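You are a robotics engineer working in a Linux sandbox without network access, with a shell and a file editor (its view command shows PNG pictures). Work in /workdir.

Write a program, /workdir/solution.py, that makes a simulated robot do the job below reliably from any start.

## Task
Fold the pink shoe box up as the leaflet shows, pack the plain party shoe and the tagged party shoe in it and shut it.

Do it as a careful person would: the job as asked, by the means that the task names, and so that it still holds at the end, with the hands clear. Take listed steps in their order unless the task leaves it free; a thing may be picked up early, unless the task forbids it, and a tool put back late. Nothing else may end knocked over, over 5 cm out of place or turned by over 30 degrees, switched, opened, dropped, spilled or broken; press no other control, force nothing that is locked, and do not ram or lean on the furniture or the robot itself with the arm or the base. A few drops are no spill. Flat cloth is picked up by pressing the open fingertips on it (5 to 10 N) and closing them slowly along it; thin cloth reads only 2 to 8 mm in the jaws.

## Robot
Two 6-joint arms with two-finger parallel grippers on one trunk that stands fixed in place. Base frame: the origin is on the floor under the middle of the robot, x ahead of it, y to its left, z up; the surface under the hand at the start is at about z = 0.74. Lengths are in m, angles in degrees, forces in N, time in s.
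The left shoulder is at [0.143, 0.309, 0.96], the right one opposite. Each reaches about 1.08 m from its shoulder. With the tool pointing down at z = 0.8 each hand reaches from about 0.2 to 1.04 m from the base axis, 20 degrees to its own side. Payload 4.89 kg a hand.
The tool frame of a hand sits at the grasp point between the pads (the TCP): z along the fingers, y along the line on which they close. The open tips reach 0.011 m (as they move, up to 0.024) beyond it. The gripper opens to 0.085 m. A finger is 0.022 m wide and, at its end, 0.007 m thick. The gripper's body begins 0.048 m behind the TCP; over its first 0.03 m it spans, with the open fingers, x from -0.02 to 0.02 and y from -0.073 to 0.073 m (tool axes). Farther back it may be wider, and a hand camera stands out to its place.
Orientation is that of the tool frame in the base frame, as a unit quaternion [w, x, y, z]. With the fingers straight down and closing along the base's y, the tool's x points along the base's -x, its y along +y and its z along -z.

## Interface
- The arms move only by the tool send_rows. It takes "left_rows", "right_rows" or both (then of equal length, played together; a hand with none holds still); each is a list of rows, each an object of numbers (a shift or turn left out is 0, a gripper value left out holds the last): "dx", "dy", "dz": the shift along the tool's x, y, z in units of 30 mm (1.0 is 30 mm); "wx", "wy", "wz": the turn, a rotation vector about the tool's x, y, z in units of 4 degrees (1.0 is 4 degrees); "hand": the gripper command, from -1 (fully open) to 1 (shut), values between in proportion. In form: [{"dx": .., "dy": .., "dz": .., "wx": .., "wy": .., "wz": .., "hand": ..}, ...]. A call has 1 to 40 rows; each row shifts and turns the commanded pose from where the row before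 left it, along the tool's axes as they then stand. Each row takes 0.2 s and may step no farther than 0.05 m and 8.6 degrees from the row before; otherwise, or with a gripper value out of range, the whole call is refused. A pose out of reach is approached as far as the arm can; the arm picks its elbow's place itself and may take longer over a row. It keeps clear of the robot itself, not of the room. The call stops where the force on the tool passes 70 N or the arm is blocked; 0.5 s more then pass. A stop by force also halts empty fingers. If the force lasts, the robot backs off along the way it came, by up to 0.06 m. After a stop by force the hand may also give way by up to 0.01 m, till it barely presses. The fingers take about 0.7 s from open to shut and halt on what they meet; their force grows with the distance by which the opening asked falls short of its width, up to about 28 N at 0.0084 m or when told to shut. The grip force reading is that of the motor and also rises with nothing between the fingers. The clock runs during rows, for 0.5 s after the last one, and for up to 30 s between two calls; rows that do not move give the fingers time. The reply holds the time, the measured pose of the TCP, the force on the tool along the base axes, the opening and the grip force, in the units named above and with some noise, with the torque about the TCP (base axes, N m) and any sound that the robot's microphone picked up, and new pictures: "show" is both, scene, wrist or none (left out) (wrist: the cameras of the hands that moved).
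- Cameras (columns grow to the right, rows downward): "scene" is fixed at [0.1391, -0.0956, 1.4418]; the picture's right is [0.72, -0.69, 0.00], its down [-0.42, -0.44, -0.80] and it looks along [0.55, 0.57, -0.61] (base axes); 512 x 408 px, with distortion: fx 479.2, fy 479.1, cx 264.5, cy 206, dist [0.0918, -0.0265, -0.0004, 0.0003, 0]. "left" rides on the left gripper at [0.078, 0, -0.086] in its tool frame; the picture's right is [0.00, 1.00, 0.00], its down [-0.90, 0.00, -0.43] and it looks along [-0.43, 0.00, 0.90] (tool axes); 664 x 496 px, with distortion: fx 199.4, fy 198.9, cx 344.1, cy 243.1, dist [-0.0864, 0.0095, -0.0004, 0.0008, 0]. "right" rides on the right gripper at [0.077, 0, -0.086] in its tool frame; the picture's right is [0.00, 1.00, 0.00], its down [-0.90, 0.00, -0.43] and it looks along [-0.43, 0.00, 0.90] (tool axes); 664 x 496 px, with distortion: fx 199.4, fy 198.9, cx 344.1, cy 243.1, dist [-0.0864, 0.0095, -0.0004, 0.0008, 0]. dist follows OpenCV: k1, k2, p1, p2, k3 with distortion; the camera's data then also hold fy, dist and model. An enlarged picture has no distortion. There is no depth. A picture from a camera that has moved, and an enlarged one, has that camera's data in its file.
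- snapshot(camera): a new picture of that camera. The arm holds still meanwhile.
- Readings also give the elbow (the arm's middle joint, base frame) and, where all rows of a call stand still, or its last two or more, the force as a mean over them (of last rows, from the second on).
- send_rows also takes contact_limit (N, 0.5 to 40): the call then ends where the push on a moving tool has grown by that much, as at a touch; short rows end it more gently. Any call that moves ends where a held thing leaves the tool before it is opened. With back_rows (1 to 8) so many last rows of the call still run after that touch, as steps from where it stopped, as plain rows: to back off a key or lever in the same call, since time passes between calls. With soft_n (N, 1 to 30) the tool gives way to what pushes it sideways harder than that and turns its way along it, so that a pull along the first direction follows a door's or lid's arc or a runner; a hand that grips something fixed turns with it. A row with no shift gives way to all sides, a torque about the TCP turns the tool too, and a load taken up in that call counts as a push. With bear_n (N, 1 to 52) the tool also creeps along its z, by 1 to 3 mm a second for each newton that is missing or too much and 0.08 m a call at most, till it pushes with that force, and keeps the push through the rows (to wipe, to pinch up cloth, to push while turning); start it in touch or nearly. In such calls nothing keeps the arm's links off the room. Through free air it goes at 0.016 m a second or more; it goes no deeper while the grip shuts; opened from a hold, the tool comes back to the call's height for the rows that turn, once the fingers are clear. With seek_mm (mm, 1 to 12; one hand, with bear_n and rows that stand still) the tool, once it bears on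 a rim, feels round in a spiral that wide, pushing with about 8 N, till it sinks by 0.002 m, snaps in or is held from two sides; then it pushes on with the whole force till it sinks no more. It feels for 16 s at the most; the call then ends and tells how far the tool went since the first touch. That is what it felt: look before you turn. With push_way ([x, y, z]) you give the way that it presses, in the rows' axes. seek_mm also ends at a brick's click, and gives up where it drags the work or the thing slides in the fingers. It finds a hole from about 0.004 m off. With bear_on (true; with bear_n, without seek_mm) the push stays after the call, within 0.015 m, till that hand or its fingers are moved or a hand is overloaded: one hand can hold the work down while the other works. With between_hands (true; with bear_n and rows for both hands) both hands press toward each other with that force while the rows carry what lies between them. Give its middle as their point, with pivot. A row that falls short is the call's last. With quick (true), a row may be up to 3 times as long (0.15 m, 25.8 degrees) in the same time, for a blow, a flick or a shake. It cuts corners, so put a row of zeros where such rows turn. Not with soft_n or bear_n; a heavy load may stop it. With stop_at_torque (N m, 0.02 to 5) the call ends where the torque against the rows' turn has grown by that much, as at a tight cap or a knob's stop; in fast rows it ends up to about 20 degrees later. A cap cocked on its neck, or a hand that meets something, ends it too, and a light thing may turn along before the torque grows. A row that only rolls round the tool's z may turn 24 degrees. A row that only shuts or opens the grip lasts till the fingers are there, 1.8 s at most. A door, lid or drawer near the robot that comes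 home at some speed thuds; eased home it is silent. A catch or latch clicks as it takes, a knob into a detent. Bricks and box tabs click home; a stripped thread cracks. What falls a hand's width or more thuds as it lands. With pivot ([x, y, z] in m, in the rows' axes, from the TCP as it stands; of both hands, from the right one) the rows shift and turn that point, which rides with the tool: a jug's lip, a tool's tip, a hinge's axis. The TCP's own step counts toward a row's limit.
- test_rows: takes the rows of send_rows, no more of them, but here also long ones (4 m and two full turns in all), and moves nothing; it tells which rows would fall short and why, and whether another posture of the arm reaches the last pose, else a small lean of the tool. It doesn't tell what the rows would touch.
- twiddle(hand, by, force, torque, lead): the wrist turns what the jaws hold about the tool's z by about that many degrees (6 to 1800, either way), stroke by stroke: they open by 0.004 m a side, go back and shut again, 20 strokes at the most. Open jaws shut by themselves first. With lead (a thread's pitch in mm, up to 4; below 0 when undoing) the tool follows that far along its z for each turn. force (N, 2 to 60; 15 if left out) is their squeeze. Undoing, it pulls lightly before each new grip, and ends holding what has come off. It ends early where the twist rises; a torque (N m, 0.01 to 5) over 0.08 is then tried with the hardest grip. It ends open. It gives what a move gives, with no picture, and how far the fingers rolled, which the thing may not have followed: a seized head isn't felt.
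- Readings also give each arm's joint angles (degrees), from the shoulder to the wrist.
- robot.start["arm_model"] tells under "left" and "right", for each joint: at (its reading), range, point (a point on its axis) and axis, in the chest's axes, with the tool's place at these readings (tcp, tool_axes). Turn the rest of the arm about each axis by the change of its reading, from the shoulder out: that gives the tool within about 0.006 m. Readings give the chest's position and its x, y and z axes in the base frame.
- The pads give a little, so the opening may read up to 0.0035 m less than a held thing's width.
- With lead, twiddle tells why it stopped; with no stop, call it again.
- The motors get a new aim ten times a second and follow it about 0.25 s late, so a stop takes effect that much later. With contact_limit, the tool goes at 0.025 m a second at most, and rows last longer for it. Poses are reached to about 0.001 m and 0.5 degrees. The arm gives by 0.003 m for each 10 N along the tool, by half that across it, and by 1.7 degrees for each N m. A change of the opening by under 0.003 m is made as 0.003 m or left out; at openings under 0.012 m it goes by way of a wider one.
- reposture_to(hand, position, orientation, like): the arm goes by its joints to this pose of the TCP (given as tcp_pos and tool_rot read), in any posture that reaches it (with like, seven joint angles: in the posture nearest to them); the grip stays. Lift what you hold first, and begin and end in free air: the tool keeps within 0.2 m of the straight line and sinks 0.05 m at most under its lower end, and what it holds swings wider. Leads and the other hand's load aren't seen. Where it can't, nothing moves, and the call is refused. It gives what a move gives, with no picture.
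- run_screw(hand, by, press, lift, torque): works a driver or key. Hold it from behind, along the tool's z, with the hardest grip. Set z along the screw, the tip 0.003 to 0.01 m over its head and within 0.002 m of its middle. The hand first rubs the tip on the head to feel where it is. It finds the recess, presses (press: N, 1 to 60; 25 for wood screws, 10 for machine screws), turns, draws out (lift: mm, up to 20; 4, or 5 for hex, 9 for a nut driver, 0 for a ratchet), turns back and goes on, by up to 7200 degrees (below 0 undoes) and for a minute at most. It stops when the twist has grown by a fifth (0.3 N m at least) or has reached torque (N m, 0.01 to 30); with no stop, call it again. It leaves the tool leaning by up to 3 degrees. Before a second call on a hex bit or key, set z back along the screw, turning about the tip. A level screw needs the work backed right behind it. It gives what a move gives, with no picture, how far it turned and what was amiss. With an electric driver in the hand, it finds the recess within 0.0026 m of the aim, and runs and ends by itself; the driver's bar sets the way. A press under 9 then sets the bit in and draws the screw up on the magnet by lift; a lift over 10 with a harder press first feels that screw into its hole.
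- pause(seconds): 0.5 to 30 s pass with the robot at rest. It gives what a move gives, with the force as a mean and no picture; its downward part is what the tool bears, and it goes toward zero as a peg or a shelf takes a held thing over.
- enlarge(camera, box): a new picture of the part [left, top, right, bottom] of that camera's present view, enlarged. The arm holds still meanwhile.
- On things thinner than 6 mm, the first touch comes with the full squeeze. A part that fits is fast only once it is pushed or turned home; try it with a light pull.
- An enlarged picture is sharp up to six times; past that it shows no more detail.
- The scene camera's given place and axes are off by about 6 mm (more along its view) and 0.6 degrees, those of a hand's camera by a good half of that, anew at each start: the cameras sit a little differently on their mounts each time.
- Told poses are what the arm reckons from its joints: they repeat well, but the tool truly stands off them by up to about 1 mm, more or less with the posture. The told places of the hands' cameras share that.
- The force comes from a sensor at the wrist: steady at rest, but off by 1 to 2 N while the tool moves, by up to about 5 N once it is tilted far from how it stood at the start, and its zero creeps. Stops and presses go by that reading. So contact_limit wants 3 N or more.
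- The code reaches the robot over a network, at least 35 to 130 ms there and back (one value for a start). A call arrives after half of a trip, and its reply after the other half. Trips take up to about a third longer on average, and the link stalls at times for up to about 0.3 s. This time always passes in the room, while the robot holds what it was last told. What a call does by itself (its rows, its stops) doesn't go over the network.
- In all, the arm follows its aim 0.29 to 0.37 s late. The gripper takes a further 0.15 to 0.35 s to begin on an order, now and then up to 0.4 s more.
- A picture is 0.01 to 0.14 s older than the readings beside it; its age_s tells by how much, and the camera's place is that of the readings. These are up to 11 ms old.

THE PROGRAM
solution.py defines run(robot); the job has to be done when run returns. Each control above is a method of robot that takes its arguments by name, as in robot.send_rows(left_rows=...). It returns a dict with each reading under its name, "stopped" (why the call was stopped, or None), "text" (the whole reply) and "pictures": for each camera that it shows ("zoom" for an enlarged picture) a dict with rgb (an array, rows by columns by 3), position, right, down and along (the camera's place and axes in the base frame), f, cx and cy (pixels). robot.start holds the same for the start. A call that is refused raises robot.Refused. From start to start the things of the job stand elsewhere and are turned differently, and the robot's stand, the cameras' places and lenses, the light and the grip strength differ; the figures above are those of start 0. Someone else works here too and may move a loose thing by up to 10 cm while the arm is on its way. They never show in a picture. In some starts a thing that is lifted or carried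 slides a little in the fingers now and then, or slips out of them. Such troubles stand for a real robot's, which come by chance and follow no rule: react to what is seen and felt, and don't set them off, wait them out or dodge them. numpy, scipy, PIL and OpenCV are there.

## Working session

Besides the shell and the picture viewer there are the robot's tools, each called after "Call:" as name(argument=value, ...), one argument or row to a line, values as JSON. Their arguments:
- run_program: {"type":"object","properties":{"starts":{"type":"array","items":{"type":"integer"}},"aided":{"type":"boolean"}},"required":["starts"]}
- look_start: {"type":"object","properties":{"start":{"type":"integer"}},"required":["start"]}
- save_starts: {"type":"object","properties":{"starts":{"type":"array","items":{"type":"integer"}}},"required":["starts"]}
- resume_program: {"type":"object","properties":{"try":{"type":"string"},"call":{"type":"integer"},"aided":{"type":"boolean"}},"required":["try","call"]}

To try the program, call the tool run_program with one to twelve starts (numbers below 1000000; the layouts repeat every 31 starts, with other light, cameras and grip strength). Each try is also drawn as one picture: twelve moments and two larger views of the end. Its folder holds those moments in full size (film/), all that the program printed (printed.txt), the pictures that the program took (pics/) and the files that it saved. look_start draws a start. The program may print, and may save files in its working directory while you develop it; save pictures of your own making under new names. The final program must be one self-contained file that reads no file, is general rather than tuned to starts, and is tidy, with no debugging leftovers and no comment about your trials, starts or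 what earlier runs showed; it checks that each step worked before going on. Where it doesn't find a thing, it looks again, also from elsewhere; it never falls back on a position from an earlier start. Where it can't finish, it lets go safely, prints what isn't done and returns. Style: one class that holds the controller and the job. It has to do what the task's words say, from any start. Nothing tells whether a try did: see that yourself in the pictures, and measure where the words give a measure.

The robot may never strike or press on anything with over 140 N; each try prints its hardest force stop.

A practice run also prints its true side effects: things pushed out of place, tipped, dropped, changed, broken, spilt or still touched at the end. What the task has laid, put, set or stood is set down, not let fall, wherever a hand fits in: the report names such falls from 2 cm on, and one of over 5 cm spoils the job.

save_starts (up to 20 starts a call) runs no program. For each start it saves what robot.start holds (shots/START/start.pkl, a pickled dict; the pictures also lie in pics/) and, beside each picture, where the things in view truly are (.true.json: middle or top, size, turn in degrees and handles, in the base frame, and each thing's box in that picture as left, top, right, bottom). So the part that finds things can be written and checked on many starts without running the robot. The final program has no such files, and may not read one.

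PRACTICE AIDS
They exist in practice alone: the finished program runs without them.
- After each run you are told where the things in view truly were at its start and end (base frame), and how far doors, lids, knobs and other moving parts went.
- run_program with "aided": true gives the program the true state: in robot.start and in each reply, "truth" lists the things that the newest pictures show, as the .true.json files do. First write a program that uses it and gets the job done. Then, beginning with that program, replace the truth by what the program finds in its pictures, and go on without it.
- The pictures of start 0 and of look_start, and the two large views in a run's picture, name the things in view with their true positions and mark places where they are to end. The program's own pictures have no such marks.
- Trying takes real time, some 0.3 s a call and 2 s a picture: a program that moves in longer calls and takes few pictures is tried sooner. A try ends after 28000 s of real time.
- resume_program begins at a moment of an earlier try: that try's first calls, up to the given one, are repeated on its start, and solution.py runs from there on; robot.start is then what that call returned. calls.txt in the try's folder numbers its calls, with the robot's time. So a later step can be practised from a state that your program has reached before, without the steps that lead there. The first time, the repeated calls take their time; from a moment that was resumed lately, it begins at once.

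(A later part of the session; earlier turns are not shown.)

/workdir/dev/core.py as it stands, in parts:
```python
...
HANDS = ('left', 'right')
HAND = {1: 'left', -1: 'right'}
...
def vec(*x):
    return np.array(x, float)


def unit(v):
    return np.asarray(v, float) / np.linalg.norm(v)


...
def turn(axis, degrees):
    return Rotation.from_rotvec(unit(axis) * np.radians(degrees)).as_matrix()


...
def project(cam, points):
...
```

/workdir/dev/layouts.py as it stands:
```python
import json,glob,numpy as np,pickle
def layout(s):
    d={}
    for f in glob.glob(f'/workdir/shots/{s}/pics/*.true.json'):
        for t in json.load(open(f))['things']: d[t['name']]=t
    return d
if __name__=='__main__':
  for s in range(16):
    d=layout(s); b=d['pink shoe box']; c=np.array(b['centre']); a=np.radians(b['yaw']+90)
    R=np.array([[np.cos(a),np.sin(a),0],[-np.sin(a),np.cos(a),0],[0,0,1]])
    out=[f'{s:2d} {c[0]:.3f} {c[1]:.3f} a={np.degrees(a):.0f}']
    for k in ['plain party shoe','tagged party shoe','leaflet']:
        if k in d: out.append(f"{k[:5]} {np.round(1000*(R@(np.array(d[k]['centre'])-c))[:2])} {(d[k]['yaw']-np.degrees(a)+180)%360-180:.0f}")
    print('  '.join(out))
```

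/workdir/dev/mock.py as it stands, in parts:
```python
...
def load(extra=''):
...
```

Call:
run_program(
  starts=[5,13,15,4],
  aided=true,
)

```text
start 5: the program ran to its end; ended at 16 s after 16 calls; force stops 0; side effects: none; picture: runs/048_start5/film.png
truly, at the start (base frame, m): pink shoe box middle [0.692, 0.069, 0.741], turned -155.0 degrees; plain party shoe middle [1.02, 0.09, 0.76], turned -50.0 degrees; pink shoe box inside top [0.694, 0.065, 0.743], turned -155.0 degrees; tagged party shoe middle [0.638, -0.264, 0.76], turned -38.0 degrees; pink shoe box right lid wing middle [0.667, -0.164, 0.741], turned to 0.0 degrees (shut 90.0, open 0.0); pink shoe box tuck flap middle [0.816, -0.198, 0.741], turned to -0.0 degrees (shut 90.0, open 0.0); pink shoe box lid middle [0.776, -0.112, 0.741], turned to -0.0 degrees (shut 90.0, open 0.0); pink shoe box right back ear middle [0.61, -0.078, 0.741], turned to 0.0 degrees (shut 90.0, open 0.0); pink shoe box left front ear middle [0.773, 0.216, 0.741], turned to -0.0 degrees (shut 90.0, open 0.0); leaflet middle [0.978, -0.294, 0.873], turned -135.0 degrees; pink shoe box back wall middle [0.734, -0.022, 0.741], turned to -0.0 degrees (shut 90.0, open 0.0); pink shoe box front wall middle [0.65, 0.16, 0.741], turned to 0.0 degrees (shut 90.0, open 0.0); steel shank middle [0.557, -0.454, 0.779], turned 135.0 degrees; pink shoe box left lid wing middle [0.886, -0.063, 0.741], turned to 0.0 degrees (shut 90.0, open 0.0); pink shoe box left outer wall middle [0.819, 0.128, 0.741], turned to 0.0 degrees (shut 90.0, open 0.0); pink shoe box left wall top middle [0.85, 0.143, 0.741], turned to 0.0 degrees (shut 90.0, open 0.0)
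truly, at the end (base frame, m): pink shoe box middle [0.692, 0.069, 0.741], turned -155.0 degrees; plain party shoe middle [1.02, 0.09, 0.76], turned -50.0 degrees; pink shoe box inside top [0.694, 0.065, 0.743], turned -155.0 degrees; tagged party shoe middle [0.638, -0.264, 0.76], turned -38.0 degrees; pink shoe box left inner wall middle [0.882, 0.157, 0.741], turned to 0.0 degrees (shut 90.0, open 0.0); pink shoe box right lid wing middle [0.667, -0.164, 0.741], turned to 0.0 degrees (shut 90.0, open 0.0); pink shoe box left wall top middle [0.85, 0.143, 0.741], turned to 0.0 degrees (shut 90.0, open 0.0); pink shoe box left back ear middle [0.857, 0.036, 0.741], turned to 0.0 degrees (shut 90.0, open 0.0); pink shoe box left outer wall middle [0.819, 0.128, 0.741], turned to 0.0 degrees (shut 90.0, open 0.0); pink shoe box right back ear middle [0.61, -0.078, 0.741], turned to 0.0 degrees (shut 90.0, open 0.0); steel shank middle [0.557, -0.454, 0.779], turned 135.0 degrees; pink shoe box tuck flap middle [0.816, -0.198, 0.741], turned to -0.0 degrees (shut 90.0, open 0.0); pink shoe box lid middle [0.776, -0.112, 0.741], turned to -0.0 degrees (shut 90.0, open 0.0); pink shoe box left lid wing middle [0.886, -0.063, 0.741], turned to 0.0 degrees (shut 90.0, open 0.0); pink shoe box left front ear middle [0.773, 0.216, 0.741], turned to -0.0 degrees (shut 90.0, open 0.0); sole rest middle [0.491, -0.463, 0.77], turned 135.0 degrees
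truly, parts that move: pink shoe box right lid wing turns from 90 (shut) to 0 (open) degrees: 0 at the start, 0 to 0 on the way, 0 at the end; pink shoe box tuck flap turns from 90 (shut) to 0 (open) degrees: -0 at the start, -0 to -0 on the way, -0 at the end; pink shoe box lid turns from 90 (shut) to 0 (open) degrees: -0 at the start, -0 to -0 on the way, -0 at the end; pink shoe box right back ear turns from 90 (shut) to 0 (open) degrees: 0 at the start, 0 to 0 on the way, 0 at the end; pink shoe box left front ear turns from 90 (shut) to 0 (open) degrees: -0 at the start, -0 to -0 on the way, -0 at the end; pink shoe box back wall turns from 90 (shut) to 0 (open) degrees: -0 at the start, -0 to -0 on the way, -0 at the end; pink shoe box front wall turns from 90 (shut) to 0 (open) degrees: 0 at the start, 0 to 0 on the way, 0 at the end; pink shoe box left lid wing turns from 90 (shut) to 0 (open) degrees: 0 at the start, 0 to 0 on the way, 0 at the end
   S plain [217.1 246.8  20. ] -5 0
   S tagged [ 197.3 -273.7   20. ] 7 0

start 13: the program ran to its end; ended at 15 s after 16 calls; force stops 0; side effects: none; picture: runs/048_start13/film.png
truly, at the start (base frame, m): pink shoe box middle [0.664, -0.038, 0.741], turned -149.0 degrees; plain party shoe middle [0.977, -0.06, 0.76], turned -42.0 degrees; pink shoe box inside top [0.666, -0.042, 0.743], turned -149.0 degrees; tagged party shoe middle [0.592, -0.371, 0.76], turned -30.0 degrees; pink shoe box left front ear middle [0.73, 0.117, 0.741], turned to -0.0 degrees (shut 90.0, open 0.0); pink shoe box front wall middle [0.613, 0.048, 0.741], turned to 0.0 degrees (shut 90.0, open 0.0); pink shoe box left outer wall middle [0.784, 0.034, 0.741], turned to 0.0 degrees (shut 90.0, open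 0.0); pink shoe box left wall top middle [0.814, 0.052, 0.741], turned to 0.0 degrees (shut 90.0, open 0.0); pink shoe box left inner wall middle [0.844, 0.069, 0.741], turned to 0.0 degrees (shut 90.0, open 0.0); steel shank middle [0.522, -0.56, 0.779], turned 135.0 degrees; pink shoe box right lid wing middle [0.664, -0.273, 0.741], turned to 0.0 degrees (shut 90.0, open 0.0); pink shoe box right back ear middle [0.598, -0.193, 0.741], turned to 0.0 degrees (shut 90.0, open 0.0); pink shoe box right front ear middle [0.496, -0.023, 0.741], turned to -0.0 degrees (shut 90.0, open 0.0); leather sole middle [0.438, -0.587, 0.782], turned 135.0 degrees; pink shoe box right inner wall middle [0.484, -0.145, 0.741], turned to 0.0 degrees (shut 90.0, open 0.0); sole rest middle [0.456, -0.569, 0.77], turned 135.0 degrees
truly, at the end (base frame, m): pink shoe box middle [0.664, -0.038, 0.741], turned -149.0 degrees; plain party shoe middle [0.977, -0.06, 0.76], turned -42.0 degrees; pink shoe box inside top [0.666, -0.042, 0.743], turned -149.0 degrees; tagged party shoe middle [0.592, -0.371, 0.76], turned -30.0 degrees; pink shoe box left back ear middle [0.832, -0.053, 0.741], turned to 0.0 degrees (shut 90.0, open 0.0); pink shoe box left inner wall middle [0.844, 0.069, 0.741], turned to 0.0 degrees (shut 90.0, open 0.0); pink shoe box right lid wing middle [0.664, -0.273, 0.741], turned to 0.0 degrees (shut 90.0, open 0.0); pink shoe box left wall top middle [0.814, 0.052, 0.741], turned to 0.0 degrees (shut 90.0, open 0.0); pink shoe box left lid wing middle [0.871, -0.149, 0.741], turned to 0.0 degrees (shut 90.0, open 0.0); pink shoe box left outer wall middle [0.784, 0.034, 0.741], turned to 0.0 degrees (shut 90.0, open 0.0); pink shoe box right back ear middle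 [0.598, -0.193, 0.741], turned to 0.0 degrees (shut 90.0, open 0.0); steel shank middle [0.522, -0.56, 0.779], turned 135.0 degrees; sole rest middle [0.456, -0.569, 0.77], turned 135.0 degrees; pink shoe box back wall middle [0.716, -0.125, 0.741], turned to -0.0 degrees (shut 90.0, open 0.0); leather sole middle [0.438, -0.587, 0.782], turned 135.0 degrees; pink shoe box lid middle [0.766, -0.209, 0.741], turned to -0.0 degrees (shut 90.0, open 0.0)
truly, parts that move: pink shoe box left front ear turns from 90 (shut) to 0 (open) degrees: -0 at the start, -0 to -0 on the way, -0 at the end; pink shoe box front wall turns from 90 (shut) to 0 (open) degrees: 0 at the start, 0 to 0 on the way, 0 at the end; pink shoe box left outer wall turns from 90 (shut) to 0 (open) degrees: 0 at the start, 0 to 0 on the way, 0 at the end; pink shoe box left wall top turns from 90 (shut) to 0 (open) degrees: 0 at the start, 0 to 0 on the way, 0 at the end; pink shoe box left inner wall turns from 90 (shut) to 0 (open) degrees: 0 at the start, 0 to 0 on the way, 0 at the end; pink shoe box right lid wing turns from 90 (shut) to 0 (open) degrees: 0 at the start, 0 to 0 on the way, 0 at the end; pink shoe box right back ear turns from 90 (shut) to 0 (open) degrees: 0 at the start, 0 to 0 on the way, 0 at the end; pink shoe box right front ear turns from 90 (shut) to 0 (open) degrees: -0 at the start, -0 to -0 on the way, -0 at the end
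   S plain [236.9 205.8  20. ] 3 0
   S tagged [ 184.6 -286.4   20. ] 15 0

start 15: the program ran to its end; ended at 15 s after 16 calls; force stops 0; side effects: none; picture: runs/048_start15/film.png
truly, at the start (base frame, m): pink shoe box middle [0.63, 0.035, 0.741], turned -120.0 degrees; plain party shoe middle [0.991, 0.069, 0.76], turned -43.0 degrees; pink shoe box inside top [0.633, 0.033, 0.743], turned -120.0 degrees; tagged party shoe middle [0.577, -0.283, 0.76], turned -68.0 degrees; steel shank middle [0.522, -0.489, 0.779], turned 135.0 degrees; pink shoe box left front ear middle [0.613, 0.202, 0.741], turned to -0.0 degrees (shut 90.0, open 0.0); pink shoe box front wall middle [0.543, 0.085, 0.741], turned to 0.0 degrees (shut 90.0, open 0.0); leather sole middle [0.438, -0.516, 0.782], turned 135.0 degrees; pink shoe box right lid wing middle [0.742, -0.171, 0.741], turned to 0.0 degrees (shut 90.0, open 0.0); pink shoe box left outer wall middle [0.7, 0.155, 0.741], turned to 0.0 degrees (shut 90.0, open 0.0); pink shoe box right back ear middle [0.646, -0.133, 0.741], turned to 0.0 degrees (shut 90.0, open 0.0); pink shoe box right inner wall middle [0.524, -0.146, 0.741], turned to 0.0 degrees (shut 90.0, open 0.0); pink shoe box left wall top middle [0.718, 0.186, 0.741], turned to 0.0 degrees (shut 90.0, open 0.0); sole rest middle [0.456, -0.499, 0.77], turned 135.0 degrees; pink shoe box left inner wall middle [0.735, 0.215, 0.741], turned to 0.0 degrees (shut 90.0, open 0.0); pink shoe box right wall top middle [0.541, -0.116, 0.741], turned to 0.0 degrees (shut 90.0, open 0.0)
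truly, at the end (base frame, m): pink shoe box middle [0.63, 0.035, 0.741], turned -120.0 degrees; plain party shoe middle [0.991, 0.069, 0.76], turned -43.0 degrees; pink shoe box inside top [0.633, 0.033, 0.743], turned -120.0 degrees; tagged party shoe middle [0.577, -0.283, 0.76], turned -68.0 degrees; pink shoe box left lid wing middle [0.864, 0.037, 0.741], turned to 0.0 degrees (shut 90.0, open 0.0); pink shoe box right inner wall middle [0.524, -0.146, 0.741], turned to 0.0 degrees (shut 90.0, open 0.0); pink shoe box left back ear middle [0.784, 0.102, 0.741], turned to 0.0 degrees (shut 90.0, open 0.0); pink shoe box right back ear middle [0.646, -0.133, 0.741], turned to 0.0 degrees (shut 90.0, open 0.0); pink shoe box right wall top middle [0.541, -0.116, 0.741], turned to 0.0 degrees (shut 90.0, open 0.0); pink shoe box right outer wall middle [0.559, -0.086, 0.741], turned to 0.0 degrees (shut 90.0, open 0.0); pink shoe box right lid wing middle [0.742, -0.171, 0.741], turned to 0.0 degrees (shut 90.0, open 0.0); steel shank middle [0.522, -0.489, 0.779], turned 135.0 degrees; pink shoe box lid middle [0.802, -0.066, 0.741], turned to -0.0 degrees (shut 90.0, open 0.0); pink shoe box tuck flap middle [0.884, -0.114, 0.741], turned to -0.0 degrees (shut 90.0, open 0.0); pink shoe box left inner wall middle [0.735, 0.215, 0.741], turned to 0.0 degrees (shut 90.0, open 0.0); pink shoe box left wall top middle [0.718, 0.186, 0.741], turned to 0.0 degrees (shut 90.0, open 0.0)
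truly, parts that move: pink shoe box left front ear turns from 90 (shut) to 0 (open) degrees: -0 at the start, -0 to -0 on the way, -0 at the end; pink shoe box front wall turns from 90 (shut) to 0 (open) degrees: 0 at the start, 0 to 0 on the way, 0 at the end; pink shoe box right lid wing turns from 90 (shut) to 0 (open) degrees: 0 at the start, 0 to 0 on the way, 0 at the end; pink shoe box left outer wall turns from 90 (shut) to 0 (open) degrees: 0 at the start, 0 to 0 on the way, 0 at the end; pink shoe box right back ear turns from 90 (shut) to 0 (open) degrees: 0 at the start, 0 to 0 on the way, 0 at the end; pink shoe box right inner wall turns from 90 (shut) to 0 (open) degrees: 0 at the start, 0 to 0 on the way, 0 at the end; pink shoe box left wall top turns from 90 (shut) to 0 (open) degrees: 0 at the start, 0 to 0 on the way, 0 at the end; pink shoe box left inner wall turns from 90 (shut) to 0 (open) degrees: 0 at the start, 0 to 0 on the way, 0 at the end
   S plain [231.2 279.3  20. ] 2 0
   S tagged [ 187.4 -262.3   20. ] -23 0

start 4: the program ran to its end; ended at 15 s after 16 calls; force stops 0; side effects: none; picture: runs/048_start4/film.png
truly, at the start (base frame, m): pink shoe box middle [0.564, -0.064, 0.741], turned -122.0 degrees; plain party shoe middle [0.923, -0.012, 0.76], turned -38.0 degrees; pink shoe box inside top [0.567, -0.066, 0.743], turned -122.0 degrees; tagged party shoe middle [0.44, -0.314, 0.76], turned -24.0 degrees; pink shoe box left front ear middle [0.55, 0.104, 0.741], turned to -0.0 degrees (shut 90.0, open 0.0); pink shoe box left outer wall middle [0.637, 0.056, 0.741], turned to 0.0 degrees (shut 90.0, open 0.0); pink shoe box left wall top middle [0.655, 0.086, 0.741], turned to 0.0 degrees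 (shut 90.0, open 0.0); pink shoe box right inner wall middle [0.454, -0.242, 0.741], turned to 0.0 degrees (shut 90.0, open 0.0); pink shoe box right back ear middle [0.577, -0.231, 0.741], turned to 0.0 degrees (shut 90.0, open 0.0); pink shoe box left inner wall middle [0.673, 0.115, 0.741], turned to 0.0 degrees (shut 90.0, open 0.0); pink shoe box right wall top middle [0.472, -0.213, 0.741], turned to 0.0 degrees (shut 90.0, open 0.0); pink shoe box front wall middle [0.478, -0.011, 0.741], turned to 0.0 degrees (shut 90.0, open 0.0); pink shoe box right outer wall middle [0.491, -0.183, 0.741], turned to 0.0 degrees (shut 90.0, open 0.0); pink shoe box right lid wing middle [0.672, -0.272, 0.741], turned to 0.0 degrees (shut 90.0, open 0.0); steel shank middle [0.451, -0.56, 0.779], turned 135.0 degrees; pink shoe box left back ear middle [0.72, 0.001, 0.741], turned to 0.0 degrees (shut 90.0, open 0.0)
truly, at the end (base frame, m): pink shoe box middle [0.564, -0.064, 0.741], turned -122.0 degrees; plain party shoe middle [0.923, -0.012, 0.76], turned -38.0 degrees; pink shoe box inside top [0.567, -0.066, 0.743], turned -122.0 degrees; tagged party shoe middle [0.44, -0.314, 0.76], turned -24.0 degrees; pink shoe box right inner wall middle [0.454, -0.242, 0.741], turned to 0.0 degrees (shut 90.0, open 0.0); pink shoe box right wall top middle [0.472, -0.213, 0.741], turned to 0.0 degrees (shut 90.0, open 0.0); pink shoe box left lid wing middle [0.798, -0.066, 0.741], turned to 0.0 degrees (shut 90.0, open 0.0); pink shoe box right outer wall middle [0.491, -0.183, 0.741], turned to 0.0 degrees (shut 90.0, open 0.0); pink shoe box left back ear middle [0.72, 0.001, 0.741], turned to 0.0 degrees (shut 90.0, open 0.0); pink shoe box right back ear middle [0.577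, -0.231, 0.741], turned to 0.0 degrees (shut 90.0, open 0.0); pink shoe box right front ear middle [0.408, -0.128, 0.741], turned to -0.0 degrees (shut 90.0, open 0.0); pink shoe box left inner wall middle [0.673, 0.115, 0.741], turned to 0.0 degrees (shut 90.0, open 0.0); pink shoe box left wall top middle [0.655, 0.086, 0.741], turned to 0.0 degrees (shut 90.0, open 0.0); pink shoe box lid middle [0.734, -0.168, 0.741], turned to -0.0 degrees (shut 90.0, open 0.0); steel shank middle [0.451, -0.56, 0.779], turned 135.0 degrees; pink shoe box left outer wall middle [0.637, 0.056, 0.741], turned to 0.0 degrees (shut 90.0, open 0.0)
truly, parts that move: pink shoe box left front ear turns from 90 (shut) to 0 (open) degrees: -0 at the start, -0 to -0 on the way, -0 at the end; pink shoe box left outer wall turns from 90 (shut) to 0 (open) degrees: 0 at the start, 0 to 0 on the way, 0 at the end; pink shoe box left wall top turns from 90 (shut) to 0 (open) degrees: 0 at the start, 0 to 0 on the way, 0 at the end; pink shoe box right inner wall turns from 90 (shut) to 0 (open) degrees: 0 at the start, 0 to 0 on the way, 0 at the end; pink shoe box right back ear turns from 90 (shut) to 0 (open) degrees: 0 at the start, 0 to 0 on the way, 0 at the end; pink shoe box left inner wall turns from 90 (shut) to 0 (open) degrees: 0 at the start, 0 to 0 on the way, 0 at the end; pink shoe box right wall top turns from 90 (shut) to 0 (open) degrees: 0 at the start, 0 to 0 on the way, 0 at the end; pink shoe box front wall turns from 90 (shut) to 0 (open) degrees: 0 at the start, 0 to 0 on the way, 0 at the end
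   S plain [217.1 290.6  20. ] 7 0
   S tagged [  89.1 -264.5   20. ] 21 0
```

```bash
cd /workdir; ls runs/048_start5 runs/048_start5/pics | head -50; python3 - <<'EOF'
import pickle,cv2,numpy as np
rows=[]
for s in (5,13,15,4):
    o=pickle.load(open(f'runs/048_start{s}/views.pkl','rb'))
    rows.append(np.hstack([cv2.resize(o[i]['pic']['rgb'][:,:,::-1],(498,372),interpolation=cv2.INTER_AREA) for i in ((0,1,2,3) if s in(5,15) else (4,5,6,7))]))
    print({k:(np.round(v,3) if k!='rgb' else v.shape) for k,v in o[0]['pic'].items() if k!='model'}) if s==5 else 0
print(o[0]['truth'][0], o[8]['pic']['rgb'].shape)
cv2.imwrite('pics/w.png',np.vstack(rows))
EOF
```

```text
runs/048_start5:
calls.txt
film
film.png
pics
printed.txt
solution.py
views.pkl

runs/048_start5/pics:
000_left.json
000_left.png
000_right.json
000_right.png
000_scene.json
000_scene.png
002_left.json
002_left.png
003_right.json
003_right.png
006_left.json
006_left.png
007_right.json
007_right.png
009_left.json
009_left.png
010_right.json
010_right.png
011_scene.json
011_scene.png
012_scene.json
012_scene.png
014_left.json
014_left.png
015_right.json
015_right.png
016_zoom.json
016_zoom.png
017_zoom.json
017_zoom.png
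{'position': array([0.73 , 0.24 , 1.039]), 'right': array([ 0.908,  0.42 , -0.004]), 'down': array([ 0.381, -0.818,  0.431]), 'along': array([ 0.177, -0.392, -0.902]), 'f': np.float64(199.4), 'cx': np.float64(344.1), 'cy': np.float64(243.1), 'fy': np.float64(198.9), 'dist': array([-0.086,  0.01 , -0.   ,  0.001,  0.   ]), 'age_s': np.float64(0.045), 'rgb': (496, 664, 3)}
{'name': 'pink shoe box', 'centre': [0.564, -0.064, 0.741], 'size': [0.216, 0.138, 0.003], 'yaw': -122.0, 'tilt': 0, 'foot_top_z': [0.74, 0.743]} (498, 664, 3)
```

View /workdir/pics/w.png

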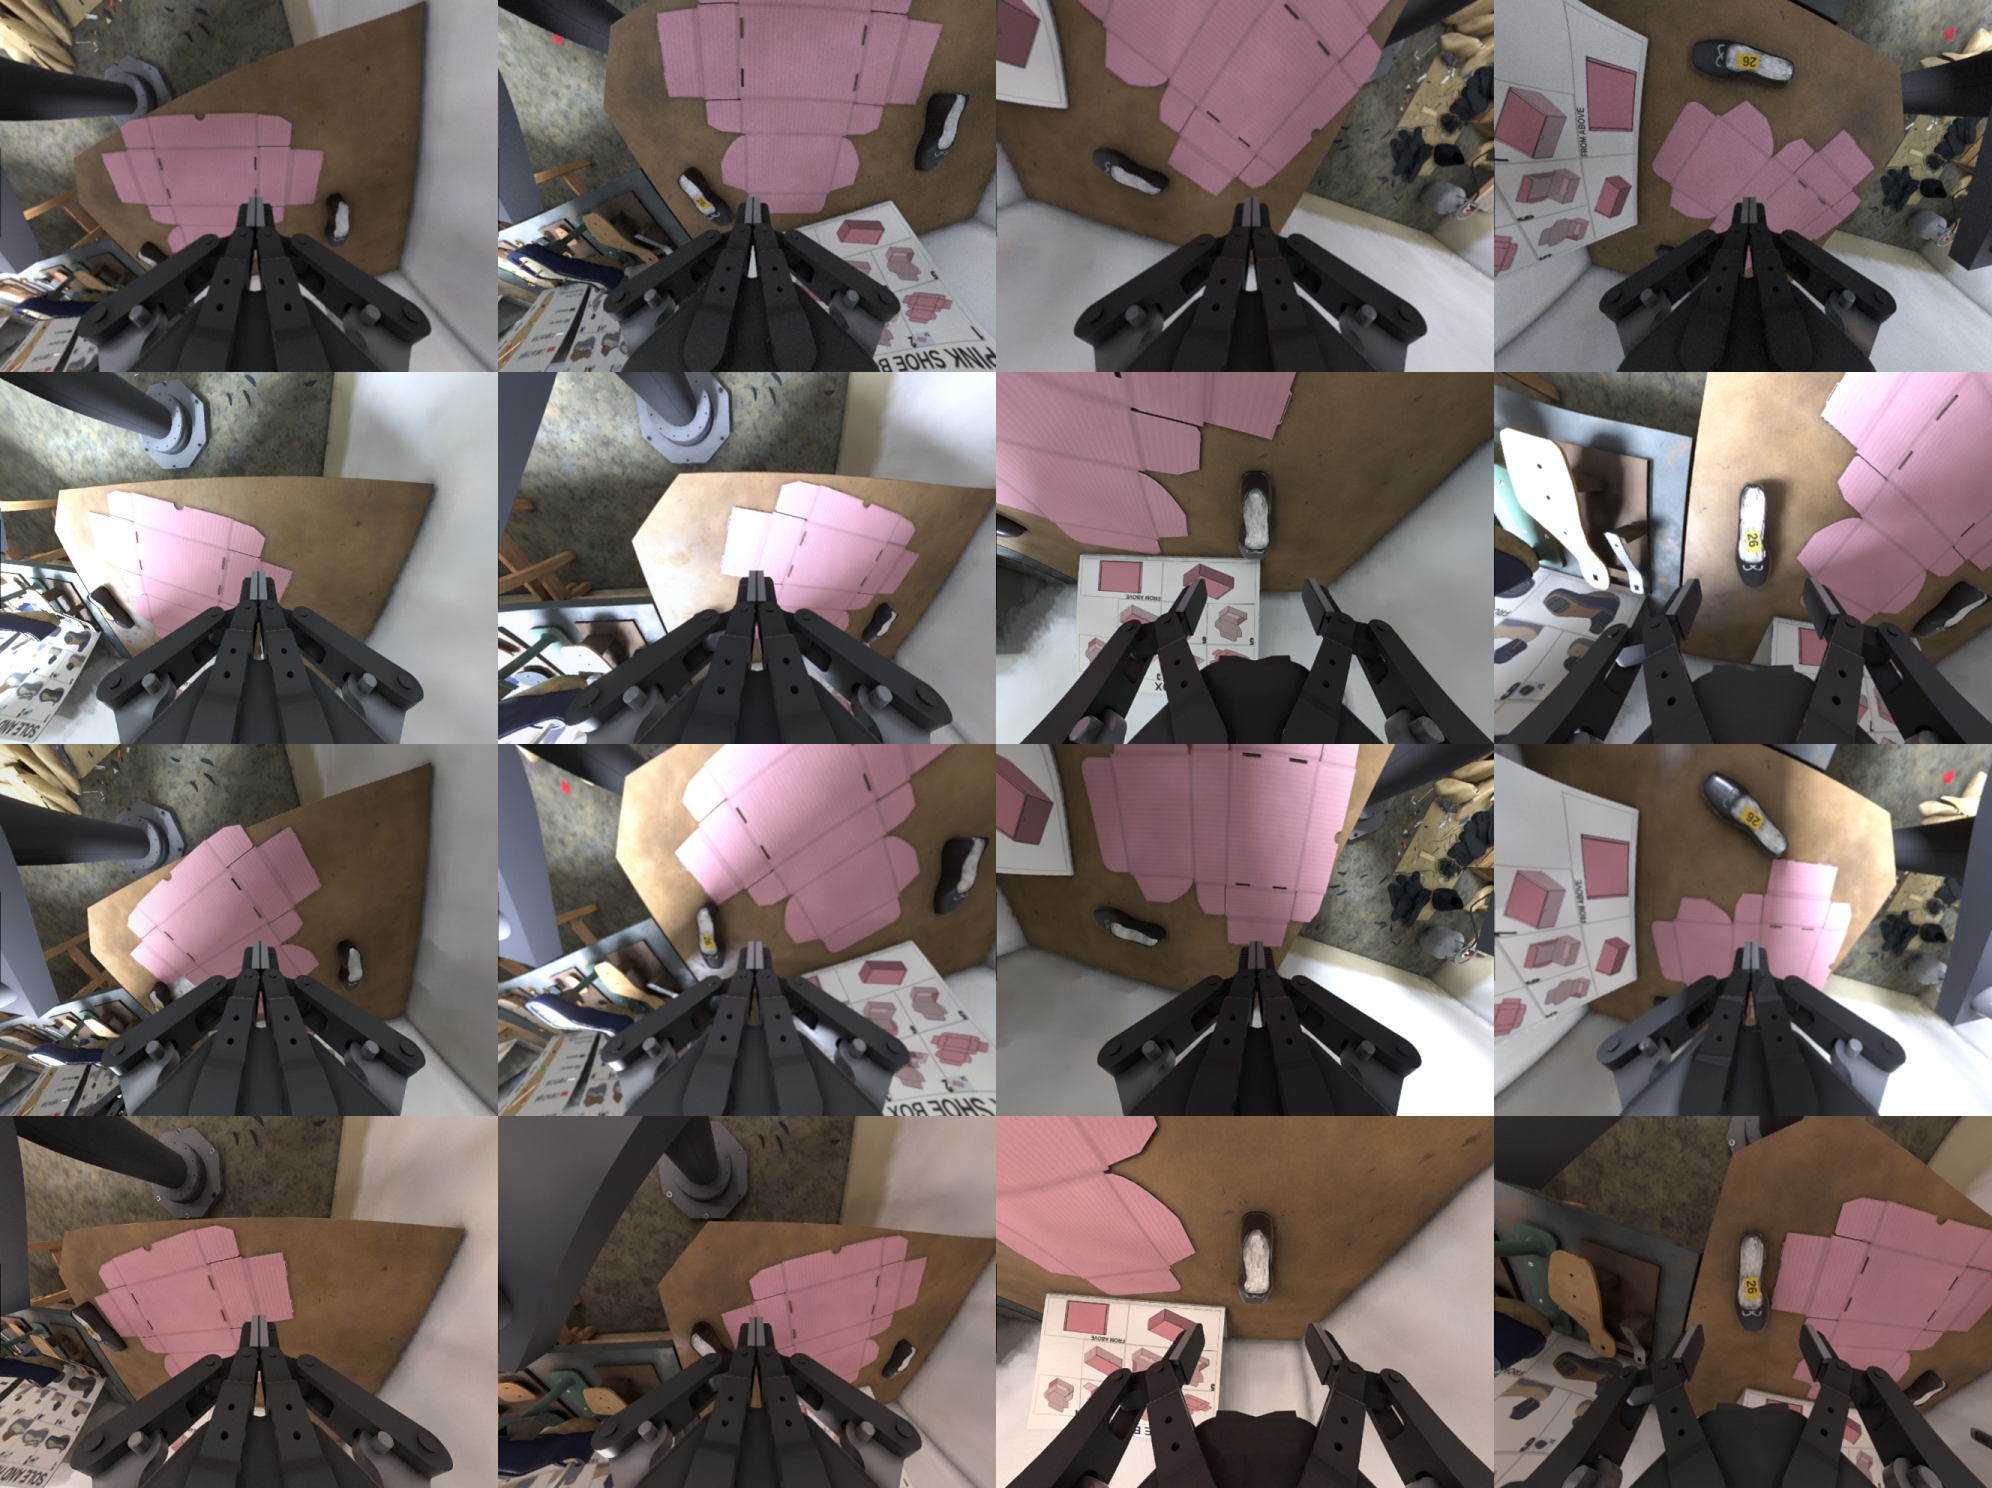

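```bash
cd /workdir; cat > dev/data.py <<'EOF'
import sys,pickle,glob; sys.path.insert(0,'/workdir/dev')
from model import *
from layouts import layout
def start(s): return pickle.load(open(f'/workdir/shots/{s}/start.pkl','rb'))
def truepose(s):
    b=layout(s)['pink shoe box']; return vec(b['centre'][0]*1000,b['centre'][1]*1000,b['yaw']+90)
def grid(ims,cols,W=498):
    ims=[cv2.resize(i,(W,int(W*i.shape[0]/i.shape[1])),interpolation=cv2.INTER_AREA) for i in ims]; H=max(i.shape[0] for i in ims)
    ims=[np.pad(i,((0,H-i.shape[0]),(0,0),(0,0))) for i in ims]; ims+=[ims[0]*0]*(-len(ims)%cols)
    cv2.imwrite('/workdir/pics/w.png',np.vstack([np.hstack(ims[i:i+cols]) for i in range(0,len(ims),cols)]))
EOF
python3 - <<'EOF'
import sys; sys.path.insert(0,'dev')
from data import *
np.set_printoptions(precision=2)
for s in range(16):
    st=start(s); x,y,a=truepose(s); R=turn(Z,a); o=vec(x,y,742)
    T=turn(Z,-45 if s else 0)
    for h in ('left','right'):
        c=st['pictures'][h]; im=cv2.blur(c['rgb'].astype(np.float32),(3,3))+4
        ab=np.log(im[...,[0,2]]/im[...,1:2]); L=im.mean(2)
        def samp(P):
            p=project(c,P); ok=(p[:,0]>5)&(p[:,0]<655)&(p[:,1]>5)&(p[:,1]<250)&((P-1000*c['position'])@c['along']>100); p=p[ok].astype(int)
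            if len(p)<5: return '-'
            v=ab[p[:,1],p[:,0]]; return f"{np.median(v,0)} L{np.median(L[p[:,1],p[:,0]]):.0f}"
        g=np.array([[u,v,0] for u in range(-100,250,20) for v in range(-80,81,20)])
        t=np.array([[u,v,0] for u in range(-130,-40,15) for v in (-300,-280,300,330,360)]+[[u,v,0] for u in range(0,300,30) for v in (370,-360)])
        print(s,h[0],'pink',samp(g@R.T+o),'table',samp(t@T.T+o),'grip',np.median(ab[440:490,300:390].reshape(-1,2),0),f"L{np.median(L[440:490,300:390]):.0f}")
EOF
```

```text
0 l pink [0.33 0.05] L140 table [ 0.23 -0.32] L78 grip [ 0.02 -0.02] L58
0 r pink [0.3  0.07] L132 table [ 0.19 -0.28] L83 grip [ 0.01 -0.02] L52
1 l pink [0.32 0.08] L162 table [ 0.21 -0.24] L104 grip [ 0.07 -0.02] L67
1 r pink [0.28 0.12] L154 table [ 0.18 -0.21] L96 grip [-0.01  0.05] L52
2 l pink [0.31 0.08] L160 table [ 0.22 -0.25] L104 grip [0.05 0.  ] L53
2 r pink [0.3  0.06] L164 table [ 0.21 -0.27] L102 grip [ 0.03 -0.01] L52
3 l pink [0.35 0.08] L146 table [ 0.24 -0.3 ] L84 grip [0.05 0.01] L38
3 r pink [0.29 0.1 ] L137 table [ 0.17 -0.24] L85 grip [-0.03  0.04] L36
4 l pink [0.37 0.04] L156 table [ 0.27 -0.28] L86 grip [ 0.1  -0.02] L55
4 r pink [0.38 0.04] L141 table [ 0.21 -0.24] L69 grip [0.08 0.01] L50
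5 l pink [0.31 0.13] L131 table [ 0.17 -0.16] L77 grip [0.02 0.05] L40
5 r pink [0.28 0.14] L136 table [ 0.15 -0.2 ] L89 grip [-0.02  0.08] L39
6 l pink [0.24 0.05] L219 table [ 0.17 -0.18] L176 grip [ 0.04 -0.  ] L30
6 r pink [0.3  0.05] L215 table [ 0.23 -0.27] L174 grip [ 0.08 -0.01] L43
7 l pink [0.32 0.11] L140 table [ 0.2  -0.23] L88 grip [0.03 0.03] L50
7 r pink [0.31 0.12] L119 table [ 0.2  -0.23] L76 grip [0.   0.06] L45
8 l pink [0.31 0.05] L204 table [ 0.2  -0.18] L190 grip [ 0.1  -0.02] L39
8 r pink [0.28 0.08] L193 table [ 0.2  -0.23] L154 grip [0.04 0.01] L46
9 l pink [0.32 0.06] L184 table [ 0.23 -0.26] L123 grip [ 0.06 -0.02] L70
9 r pink [0.31 0.07] L172 table [ 0.23 -0.26] L114 grip [0.04 0.01] L66
10 l pink [0.33 0.08] L145 table [ 0.23 -0.26] L89 grip [ 0.06 -0.03] L34
10 r pink [0.35 0.08] L154 table [ 0.12 -0.18] L59 grip [ 0.09 -0.01] L40
11 l pink [0.3  0.08] L145 table [ 0.19 -0.29] L86 grip [-0.01  0.03] L42
11 r pink [0.32 0.05] L145 table [ 0.03 -0.07] L76 grip [0.01 0.01] L51
12 l pink [0.11 0.11] L247 table [ 0.01 -0.07] L246 grip [-0.08  0.04] L36
12 r pink [0.3  0.05] L209 table [ 0.2  -0.28] L177 grip [ 0.07 -0.02] L43
13 l pink [0.23 0.13] L192 table [ 0.06 -0.08] L231 grip [-0.05  0.06] L43
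13 r pink [0.25 0.15] L185 table [ 0.13 -0.14] L185 grip [-0.03  0.09] L45
14 l pink [0.29 0.1 ] L171 table [ 0.2  -0.21] L104 grip [0.02 0.04] L41
14 r pink [0.27 0.1 ] L203 table [ 0.18 -0.2 ] L130 grip [0.   0.04] L63
15 l pink [0.29 0.11] L157 table [ 0.12 -0.17] L202 grip [-0.01  0.05] L38
15 r pink [0.29 0.11] L156 table [ 0.11 -0.17] L225 grip [-0.    0.07] L48
```

```bash
cd /workdir; cat > dev/vision.py <<'EOF'


def mirrored(half):
    return half + [(u, -v) for u, v in half[::-1]]


def blank():
    """For each panel of the flat blank: its parent, a point of its crease, the way out from there, its outline."""
    panels = {
        'base': (None, (0, 0), U, mirrored([(-69, 108.3), (69, 108.3)])),
        'front': ('base', (-69, 0), -U, mirrored([(-123, 5), (-132, 10), (-132, 105), (-69, 105)])),
        'back': ('base', (69, 0), U, mirrored([(69, 105), (132, 105)])),
        'lid': ('back', (132, 0), U, mirrored([(132, 97), (266.7, 97)])),
        'tuck': ('lid', (266.7, 0), U, mirrored([(266.7, 92), (304, 92), (318, 86), (323.5, 72)]))}
    ear = [(71, 105), (71, 165), (75, 169), (113, 169), (126, 145), (129.5, 105)]
    for side, h in HAND.items():
        for name, parent, crease, outline in (
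                ('front ear', 'front', 105, [(-u, v) for u, v in ear]),
                ('back ear', 'back', 105, ear),
                ('wing', 'lid', 97, [(132, 97), (136, 112), (147, 126), (165, 139), (190, 150), (240, 150), (258, 97)]),
                ('outer', 'base', 108.3, [(-70.5, 108.3), (-70.5, 171.5), (70.5, 171.5), (70.5, 108.3)]),
                ('top', h + ' outer', 171.5, [(-67, 171.5), (-67, 178.2), (67, 178.2), (67, 171.5)]),
                ('inner', h + ' top', 178.2, [(-67, 178.2), (-63.5, 238), (63.5, 238), (67, 178.2)])):
            panels[f'{h} {name}'] = parent, (0, side * crease), side * V, [(u, side * v) for u, v in outline]
    return panels


def dotted(outline, spacing):
    """Points along a polygon, its corners among them, and the way out of it at each."""
    corners = np.array([(u, v, 0.0) for u, v in outline])
    points, outs = [], []
    for a, b in zip(corners, np.roll(corners, -1, 0)):
        count = max(1, round(np.linalg.norm(b - a) / spacing))
        out = unit(np.cross(b - a, Z))
        points += [*np.linspace(a, b, count, endpoint=False)]
        outs += [out * np.sign(out @ (a - corners.mean(0)))] * count
    return np.array(points), np.array(outs)


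PANELS = blank()
EDGES = {name: dotted(panel[3], 5) for name, panel in PANELS.items()}
STARTS = np.cumsum([len(points) for points, _ in EDGES.values()])[:-1]
PLACE = ('x', 'y', 'angle')


def sample(image, at):
    at = np.float32(at)
    return cv2.remap(image, at[..., 0], at[..., 1], cv2.INTER_LINEAR)


class Vision(Core):
    def view(self, h, picture):
        """A picture with the maps that tell card, table, shoe and stuffing apart."""
        view = {key: np.array(value) for key, value in picture.items() if key != 'model'}
        sharp = np.float32(picture['rgb'])
        soft = cv2.GaussianBlur(sharp, (0, 0), 1) + 6
        red, green, blue = np.log(soft).transpose(2, 0, 1)
        light, warmth = soft.mean(2), red - blue
        warmth -= np.median(warmth[-50:, 300:390])
        tint = red + blue - 2 * green
        pink = (tint > 0.19) & (light > 60)
        table = (tint < 0.12) & (warmth > 0.22) & (light > 35)
        unknown = (light < 60) | (light > 250)
        view.update(hand=h, tint=tint, light=light, warmth=warmth, magenta=sharp @ np.float32([1, -2, 1]), pink=pink, table=table,
                    evidence=np.select([pink, table, unknown], [1, -1, 0], -0.3).astype(np.float32))
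        return view

    def see(self, state, view, points):
        """Where points of the base frame lie in a picture, whose camera sits on its mount as the state has it."""
        mount = vec(*(state.get((view['hand'], i), 0) for i in range(6)))
        axes = np.column_stack([view['right'], view['down'], view['along']])
        local = ((points - 1000 * view['position']) @ axes - mount[:3]) @ cv2.Rodrigues(np.radians(mount[3:]))[0]
        x, y = np.moveaxis(np.clip(local[..., :2] / np.maximum(local[..., 2:], 1), -4, 4), -1, 0)
        k1, k2, p1, p2, k3 = view.get('dist', (0,) * 5)
        r2 = x * x + y * y
        g = 1 + r2 * (k1 + r2 * (k2 + r2 * k3))
        x, y = x * g + 2 * p1 * x * y + p2 * (r2 + 2 * x * x), y * g + p1 * (r2 + 2 * y * y) + 2 * p2 * x * y
        return np.stack([view['f'] * x + view['cx'], view.get('fy', view['f']) * y + view['cy']], -1)

    def shape(self, state):
        """The points along the edges of all panels, with the panel's normal and the way out at each."""
        frames = {None: (turn(Z, state['angle']), vec(state['x'], state['y'], 741.3))}
        parts = []
        for name, (parent, crease, out, _) in PANELS.items():
            axes, origin = frames[parent]
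            if state.get(name):
                folded = axes @ cv2.Rodrigues(np.radians(state[name]) * vec(out[1], -out[0], 0))[0]
                axes, origin = folded, origin + (axes - folded)[:, :2] @ crease
            frames[name] = axes, origin
            points, outs = EDGES[name]
            parts.append([points @ axes.T + origin, np.tile(axes[:, 2], (len(points), 1)), outs @ axes.T])
        return np.concatenate(parts, 1)

    def faces(self, state, view, shape):
        points, normals, _ = shape
        side = np.sign(((1000 * view['position'] - points) * normals).sum(1, keepdims=True))
        return self.see(state, view, points + 1.3 * side * normals)

    def silhouette(self, view, pixels):
        mask = np.zeros(view['pink'].shape, np.uint8)
        for outline in np.split(np.int32(np.round(8 * pixels)), STARTS):
            cv2.fillPoly(mask, [outline], 1, shift=3)
        return mask

    def overlap(self, state, views):
        shape = self.shape(state)
        masks = [self.silhouette(view, self.faces(state, view, shape)) for view in views]
        return sum(cv2.mean(view['evidence'], mask)[0] * cv2.countNonZero(mask) for view, mask in zip(views, masks))

    def climb(self, score, state, steps, rounds=3):
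        """The nearest best of a score, sought along each key with ever shorter steps."""
        best = score(state)
        for scale in 0.5 ** np.arange(rounds):
            for _ in range(12):
                before = best
                for key, step in steps.items():
                    for way in (step, -step):
                        trial = {**state, key: state[key] + way * scale}
                        value = score(trial)
                        if value > best:
                            best, state = value, trial
                            break
                if best == before:
                    break
        return best, state

    def match(self, state, view, reach):
        """The outline points at which the card is seen to end, the pixels where it does and the normals there."""
        shape = self.shape(state)
        pixels = self.faces(state, view, shape)
        along = self.faces(state, view, [shape[0] + np.cross(shape[1], shape[2]), *shape[1:]]) - pixels
        normals = along[:, ::-1] * (1, -1) / np.maximum(np.linalg.norm(along, axis=1, keepdims=True), 1e-6)
        normals *= np.sign(((self.faces(state, view, [shape[0] + shape[2], *shape[1:]]) - pixels) * normals).sum(1))[:, None]
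        cover = sample(self.silhouette(view, pixels), pixels[:, None] + vec(-2.5, 2.5, 4)[:, None] * normals[:, None])
        offsets = np.arange(-reach - 3, reach + 3.1, 0.5)
        line = pixels[:, None] + offsets[:, None] * normals[:, None]
        magenta, tint, light = (sample(view[key], line) for key in ('magenta', 'tint', 'light'))
        fall = (magenta[:, 4:-8] + magenta[:, 5:-7] - magenta[:, 7:-5] - magenta[:, 8:-4]) / (light[:, :-12] + 1)
        fall *= (tint[:, :-12] > 0.14) & (tint[:, 12:] < 0.55 * tint[:, :-12]) & (light[:, :-12] > 50) & (light[:, 12:] > 0)
        offsets = offsets[6:-6]
        peak = offsets[np.argmax(fall * (1 - 0.4 * np.abs(offsets) / reach), 1)]
        weights = np.maximum(fall - 0.5 * fall.max(1, keepdims=True), 0) * (np.abs(offsets - peak[:, None]) < 2)
        found = np.flatnonzero((cover == (1, 0, 0)).all(1) & (fall.max(1) > 0.15) & (weights.sum(1) > 0) & (np.abs(peak) < reach))
        offset = weights[found] @ offsets / weights[found].sum(1)
        return found, pixels[found] + offset[:, None] * normals[found], normals[found]

    def refine(self, state, views, spread, reaches=(9, 6, 4, 3, 3)):
        """Fit the outline to the edges seen; spread tells how far each free key is expected to be off."""
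        spread = {**spread, 'swell': 1.0}
        state = {**state, 'swell': 0.0}
        sigma, first = vec(*spread.values()), vec(*(state.get(key, 0) for key in spread))
        x = first.copy()
        for reach in reaches:
            matches = [self.match(state, view, reach) for view in views]

            def misfit(x):
                trial = {**state, **dict(zip(spread, x))}
                shape = self.shape(trial)
                return np.concatenate([((self.faces(trial, view, shape[:, found]) - pixels) * normals).sum(1) + trial['swell']
                                       for view, (found, pixels, normals) in zip(views, matches)])
            errors = misfit(x)
            slopes = np.column_stack([(misfit(x + step) - errors) * 20 for step in 0.05 * np.eye(len(x))])
            change = np.zeros(len(x))
            for _ in range(5):
                weighted = slopes.T / (2 + 2 * ((errors + slopes @ change) / (0.25 * reach)) ** 2)
                change = -np.linalg.solve(weighted @ slopes + np.diag(sigma ** -2), weighted @ errors + (x - first) / sigma ** 2)
            x += change
            state = {**state, **dict(zip(spread, x))}
        self.last = matches, errors + slopes @ change, np.sqrt(np.diag(np.linalg.inv(weighted @ slopes + np.diag(sigma ** -2))))
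        return state
EOF
cat >> dev/data.py <<'EOF'
def vision():
    ns={}; exec(open('/workdir/dev/core.py').read()+open('/workdir/dev/vision.py').read(),ns); return ns['Vision'].__new__(ns['Vision']),ns
def draw(v,state,view,m=None,k=2):
    im=cv2.resize(np.ascontiguousarray(view['rgb'][:,:,::-1]),None,fx=k,fy=k,interpolation=cv2.INTER_CUBIC)
    px=v.faces(state,view,v.shape(state))
    for p in px: cv2.circle(im,tuple(np.int32(((p+.5)*k-.5)*4)),3,(255,255,0),-1,shift=2)
    if m is not None:
        for p in m[1]: cv2.circle(im,tuple(np.int32(((p+.5)*k-.5)*4)),5,(0,255,0),-1,shift=2)
    return im
EOF
cat > dev/v1.py <<'EOF'
from data import *
import time
v,ns=vision(); ims=[]; np.set_printoptions(precision=2); res={}
for s in (5,13,15,4):
    o=pickle.load(open(f'/workdir/runs/048_start{s}/views.pkl','rb')); t=truepose(s)
    views=[v.view(x['h'],x['pic']) for x in o[:6]]
    st=dict(zip(ns['PLACE'],t+(30,-20,10))); t0=time.time()
    _,st=v.climb(lambda x:v.overlap(x,views[:2]),st,dict(x=24,y=24,angle=8),4); print(s,'coarse',vec(*st.values())-t,time.time()-t0)
    spread={**dict(x=30,y=30,angle=10),**{(h,i):3.5 if i<3 else .35 for h in HANDS for i in range(6)}}
    for sub in ((0,1,2,3),(0,1,2,3,4,5),(0,2,4),(1,3,5)):
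        s2=v.refine(st,[views[i] for i in sub],spread); m,e,sd=v.last
        print(sub,vec(*[s2[k] for k in ns['PLACE']])-t,'L',vec(*[s2['left',i] for i in range(6)]),'R',vec(*[s2['right',i] for i in range(6)]),f"sw{s2['swell']:.2f} n{len(e)} med{np.median(np.abs(e)):.2f}",sd[:3],f'{time.time()-t0:.1f}')
        if len(sub)==6:
            ims+=[draw(v,s2,views[i],m[i])[:600] for i in (1,4)]
            k=0
            for (f,_,_) in m:
                for i in f: res.setdefault(i,[]).append(e[k]); k+=1
grid(ims,2,900)
P=v.shape(dict(x=0,y=0,angle=0))[0]
names=np.concatenate([[n]*len(ns['EDGES'][n][0]) for n in ns['EDGES']])
for n in ns['EDGES']:
    if 'right' in n: continue
    print(n,' '.join(f"({P[i,0]:.0f},{P[i,1]:.0f}){np.median(res[i]):+.1f}" for i in sorted(res) if names[i]==n and len(res[i])>3 and abs(np.median(res[i]))>.35))
EOF
cd dev; python3 v1.py
```

```text
5 coarse [-6. -2.  0.] 0.04991030693054199
(0, 1, 2, 3) [ 0.    0.36 -0.23] L [ 1.53  1.24  4.18 -0.48  0.32  0.26] R [ 3.64  0.19 -6.49 -0.39  0.17 -0.18] sw0.61 n970 med0.42 [0.18 0.15 0.06] 0.2
(0, 1, 2, 3, 4, 5) [-0.28 -0.01 -0.12] L [ 0.69  1.39  5.21 -0.5   0.34  0.18] R [ 4.1   0.34 -6.11 -0.32  0.17 -0.34] sw0.37 n1459 med0.37 [0.16 0.15 0.05] 0.3
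(0, 2, 4) [1.24 1.72 0.08] L [ 1.39  1.37  6.37 -0.38  0.45 -0.03] R [0. 0. 0. 0. 0. 0.] sw-0.09 n704 med0.23 [0.47 0.35 0.21] 0.4
(1, 3, 5) [-0.77 -1.19 -0.12] L [0. 0. 0. 0. 0. 0.] R [ 3.5   0.37 -4.83 -0.28  0.16 -0.29] sw0.01 n761 med0.34 [0.31 0.21 0.1 ] 0.5
13 coarse [3. 1. 0.] 0.04940676689147949
(0, 1, 2, 3) [ 0.8   0.48 -0.31] L [ 1.05 -0.19  0.8   0.06 -0.22  0.27] R [ 2.6   0.29  8.82 -0.09 -0.15  0.06] sw0.05 n783 med0.33 [0.2  0.18 0.07] 0.2
(0, 1, 2, 3, 4, 5) [ 0.72  0.38 -0.31] L [ 0.57  0.07  0.28  0.06 -0.18  0.3 ] R [ 1.38 -0.35  8.34 -0.26 -0.03  0.17] sw0.21 n1086 med0.34 [0.18 0.16 0.06] 0.3
(0, 2, 4) [2.06 0.52 0.11] L [ 0.24  0.23  1.59  0.12 -0.03 -0.12] R [0. 0. 0. 0. 0. 0.] sw-0.23 n519 med0.30 [0.56 0.4  0.24] 0.4
(1, 3, 5) [-0.44  0.32 -0.03] L [0. 0. 0. 0. 0. 0.] R [ 1.26 -0.31  8.15 -0.27  0.03 -0.05] sw0.36 n550 med0.38 [0.62 0.32 0.18] 0.5
15 coarse [0. 1. 0.] 0.04686164855957031
(0, 1, 2, 3) [-1.5  -1.04 -0.02] L [-0.52  2.76  0.27  0.04 -0.24 -0.33] R [ 1.78 -0.71 -0.33 -0.33 -0.12 -0.1 ] sw-0.03 n829 med0.28 [0.17 0.19 0.07] 0.1
(0, 1, 2, 3, 4, 5) [-1.47 -0.76 -0.17] L [-1.24  2.6  -0.39 -0.01 -0.19 -0.17] R [ 2.42 -0.38 -0.14 -0.29 -0.25  0.06] sw0.08 n1166 med0.30 [0.16 0.17 0.06] 0.3
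(0, 2, 4) [-2.16  0.74 -0.63] L [-0.74  3.04  1.59  0.17 -0.35  0.24] R [0. 0. 0. 0. 0. 0.] sw-0.57 n592 med0.27 [0.46 0.38 0.21] 0.4
(1, 3, 5) [-0.67 -0.87 -0.35] L [0. 0. 0. 0. 0. 0.] R [ 2.22 -0.55 -0.64 -0.35 -0.29  0.25] sw0.21 n571 med0.26 [0.5  0.32 0.15] 0.5
4 coarse [0. 1. 0.] 0.05287885665893555
(0, 1, 2, 3) [0.13 1.08 0.38] L [-0.09  1.4   7.58 -0.06 -0.04  0.  ] R [ 1.14 -1.23  0.2   0.18  0.17 -0.12] sw0.41 n1000 med0.34 [0.15 0.17 0.06] 0.2
(0, 1, 2, 3, 4, 5) [0.04 1.2  0.4 ] L [-0.98  1.28  7.18 -0.12  0.06  0.04] R [ 1.29 -1.44  0.18  0.14  0.19 -0.15] sw0.41 n1469 med0.35 [0.14 0.15 0.05] 0.3
(0, 2, 4) [0.73 2.7  0.4 ] L [-0.85  1.69  9.46  0.08  0.11 -0.05] R [0. 0. 0. 0. 0. 0.] sw-0.42 n716 med0.30 [0.4  0.33 0.18] 0.4
(1, 3, 5) [-0.89  0.46  0.61] L [0. 0. 0. 0. 0. 0.] R [ 0.74 -1.2   0.75  0.18  0.26 -0.32] sw0.27 n754 med0.25 [0.33 0.23 0.1 ] 0.5
base 
front (-132,10)+0.5 (-132,-105)+0.4 (-123,0)+0.8
back 
lid (257,97)-1.7 (267,97)+0.4 (262,-97)-0.5
tuck (267,92)-0.8 (318,86)+0.7 (324,72)+0.4 (324,-67)+0.4 (324,-72)+0.5 (318,-86)+0.9
left front ear (-75,169)+0.4 (-116,164)-0.5 (-118,159)-0.6 (-121,155)-0.4 (-123,150)-0.4 (-126,140)-0.6 (-127,135)-0.6 (-127,130)-0.5 (-128,125)-0.5 (-128,120)-0.4 (-129,115)-0.5
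left back ear (75,169)+0.5 (126,140)-0.4
left wing (136,112)+2.1 (139,116)+1.5 (142,119)+1.4 (144,122)+1.7 (147,126)+1.9 (152,129)+1.5 (156,132)+1.3 (160,136)+1.3 (165,139)+1.4 (170,141)+1.1 (175,143)+0.6 (180,146)+0.4 (248,126)-0.4 (250,121)-0.6 (251,116)-0.4 (253,111)-0.5 (255,107)-0.6 (256,102)-0.6
left outer (-70,172)+0.4 (70,172)+0.8 (70,167)+0.5
left top (-67,172)-1.2 (67,178)+0.6
left inner (-67,178)+0.5 (-67,183)+0.5 (-66,188)+0.5 (-66,193)+0.4 (-48,238)-1.0 (-43,238)-1.3 (-38,238)-1.3 (-33,238)-1.3 (-28,238)-1.3 (-23,238)-0.4 (23,238)-0.5 (28,238)-1.3 (33,238)-1.2 (38,238)-1.3 (43,238)-1.3 (48,238)-1.0 (64,238)+0.5 (64,233)+0.4 (66,198)+0.4 (66,193)+0.4 (66,188)+0.6 (67,183)+0.5
```

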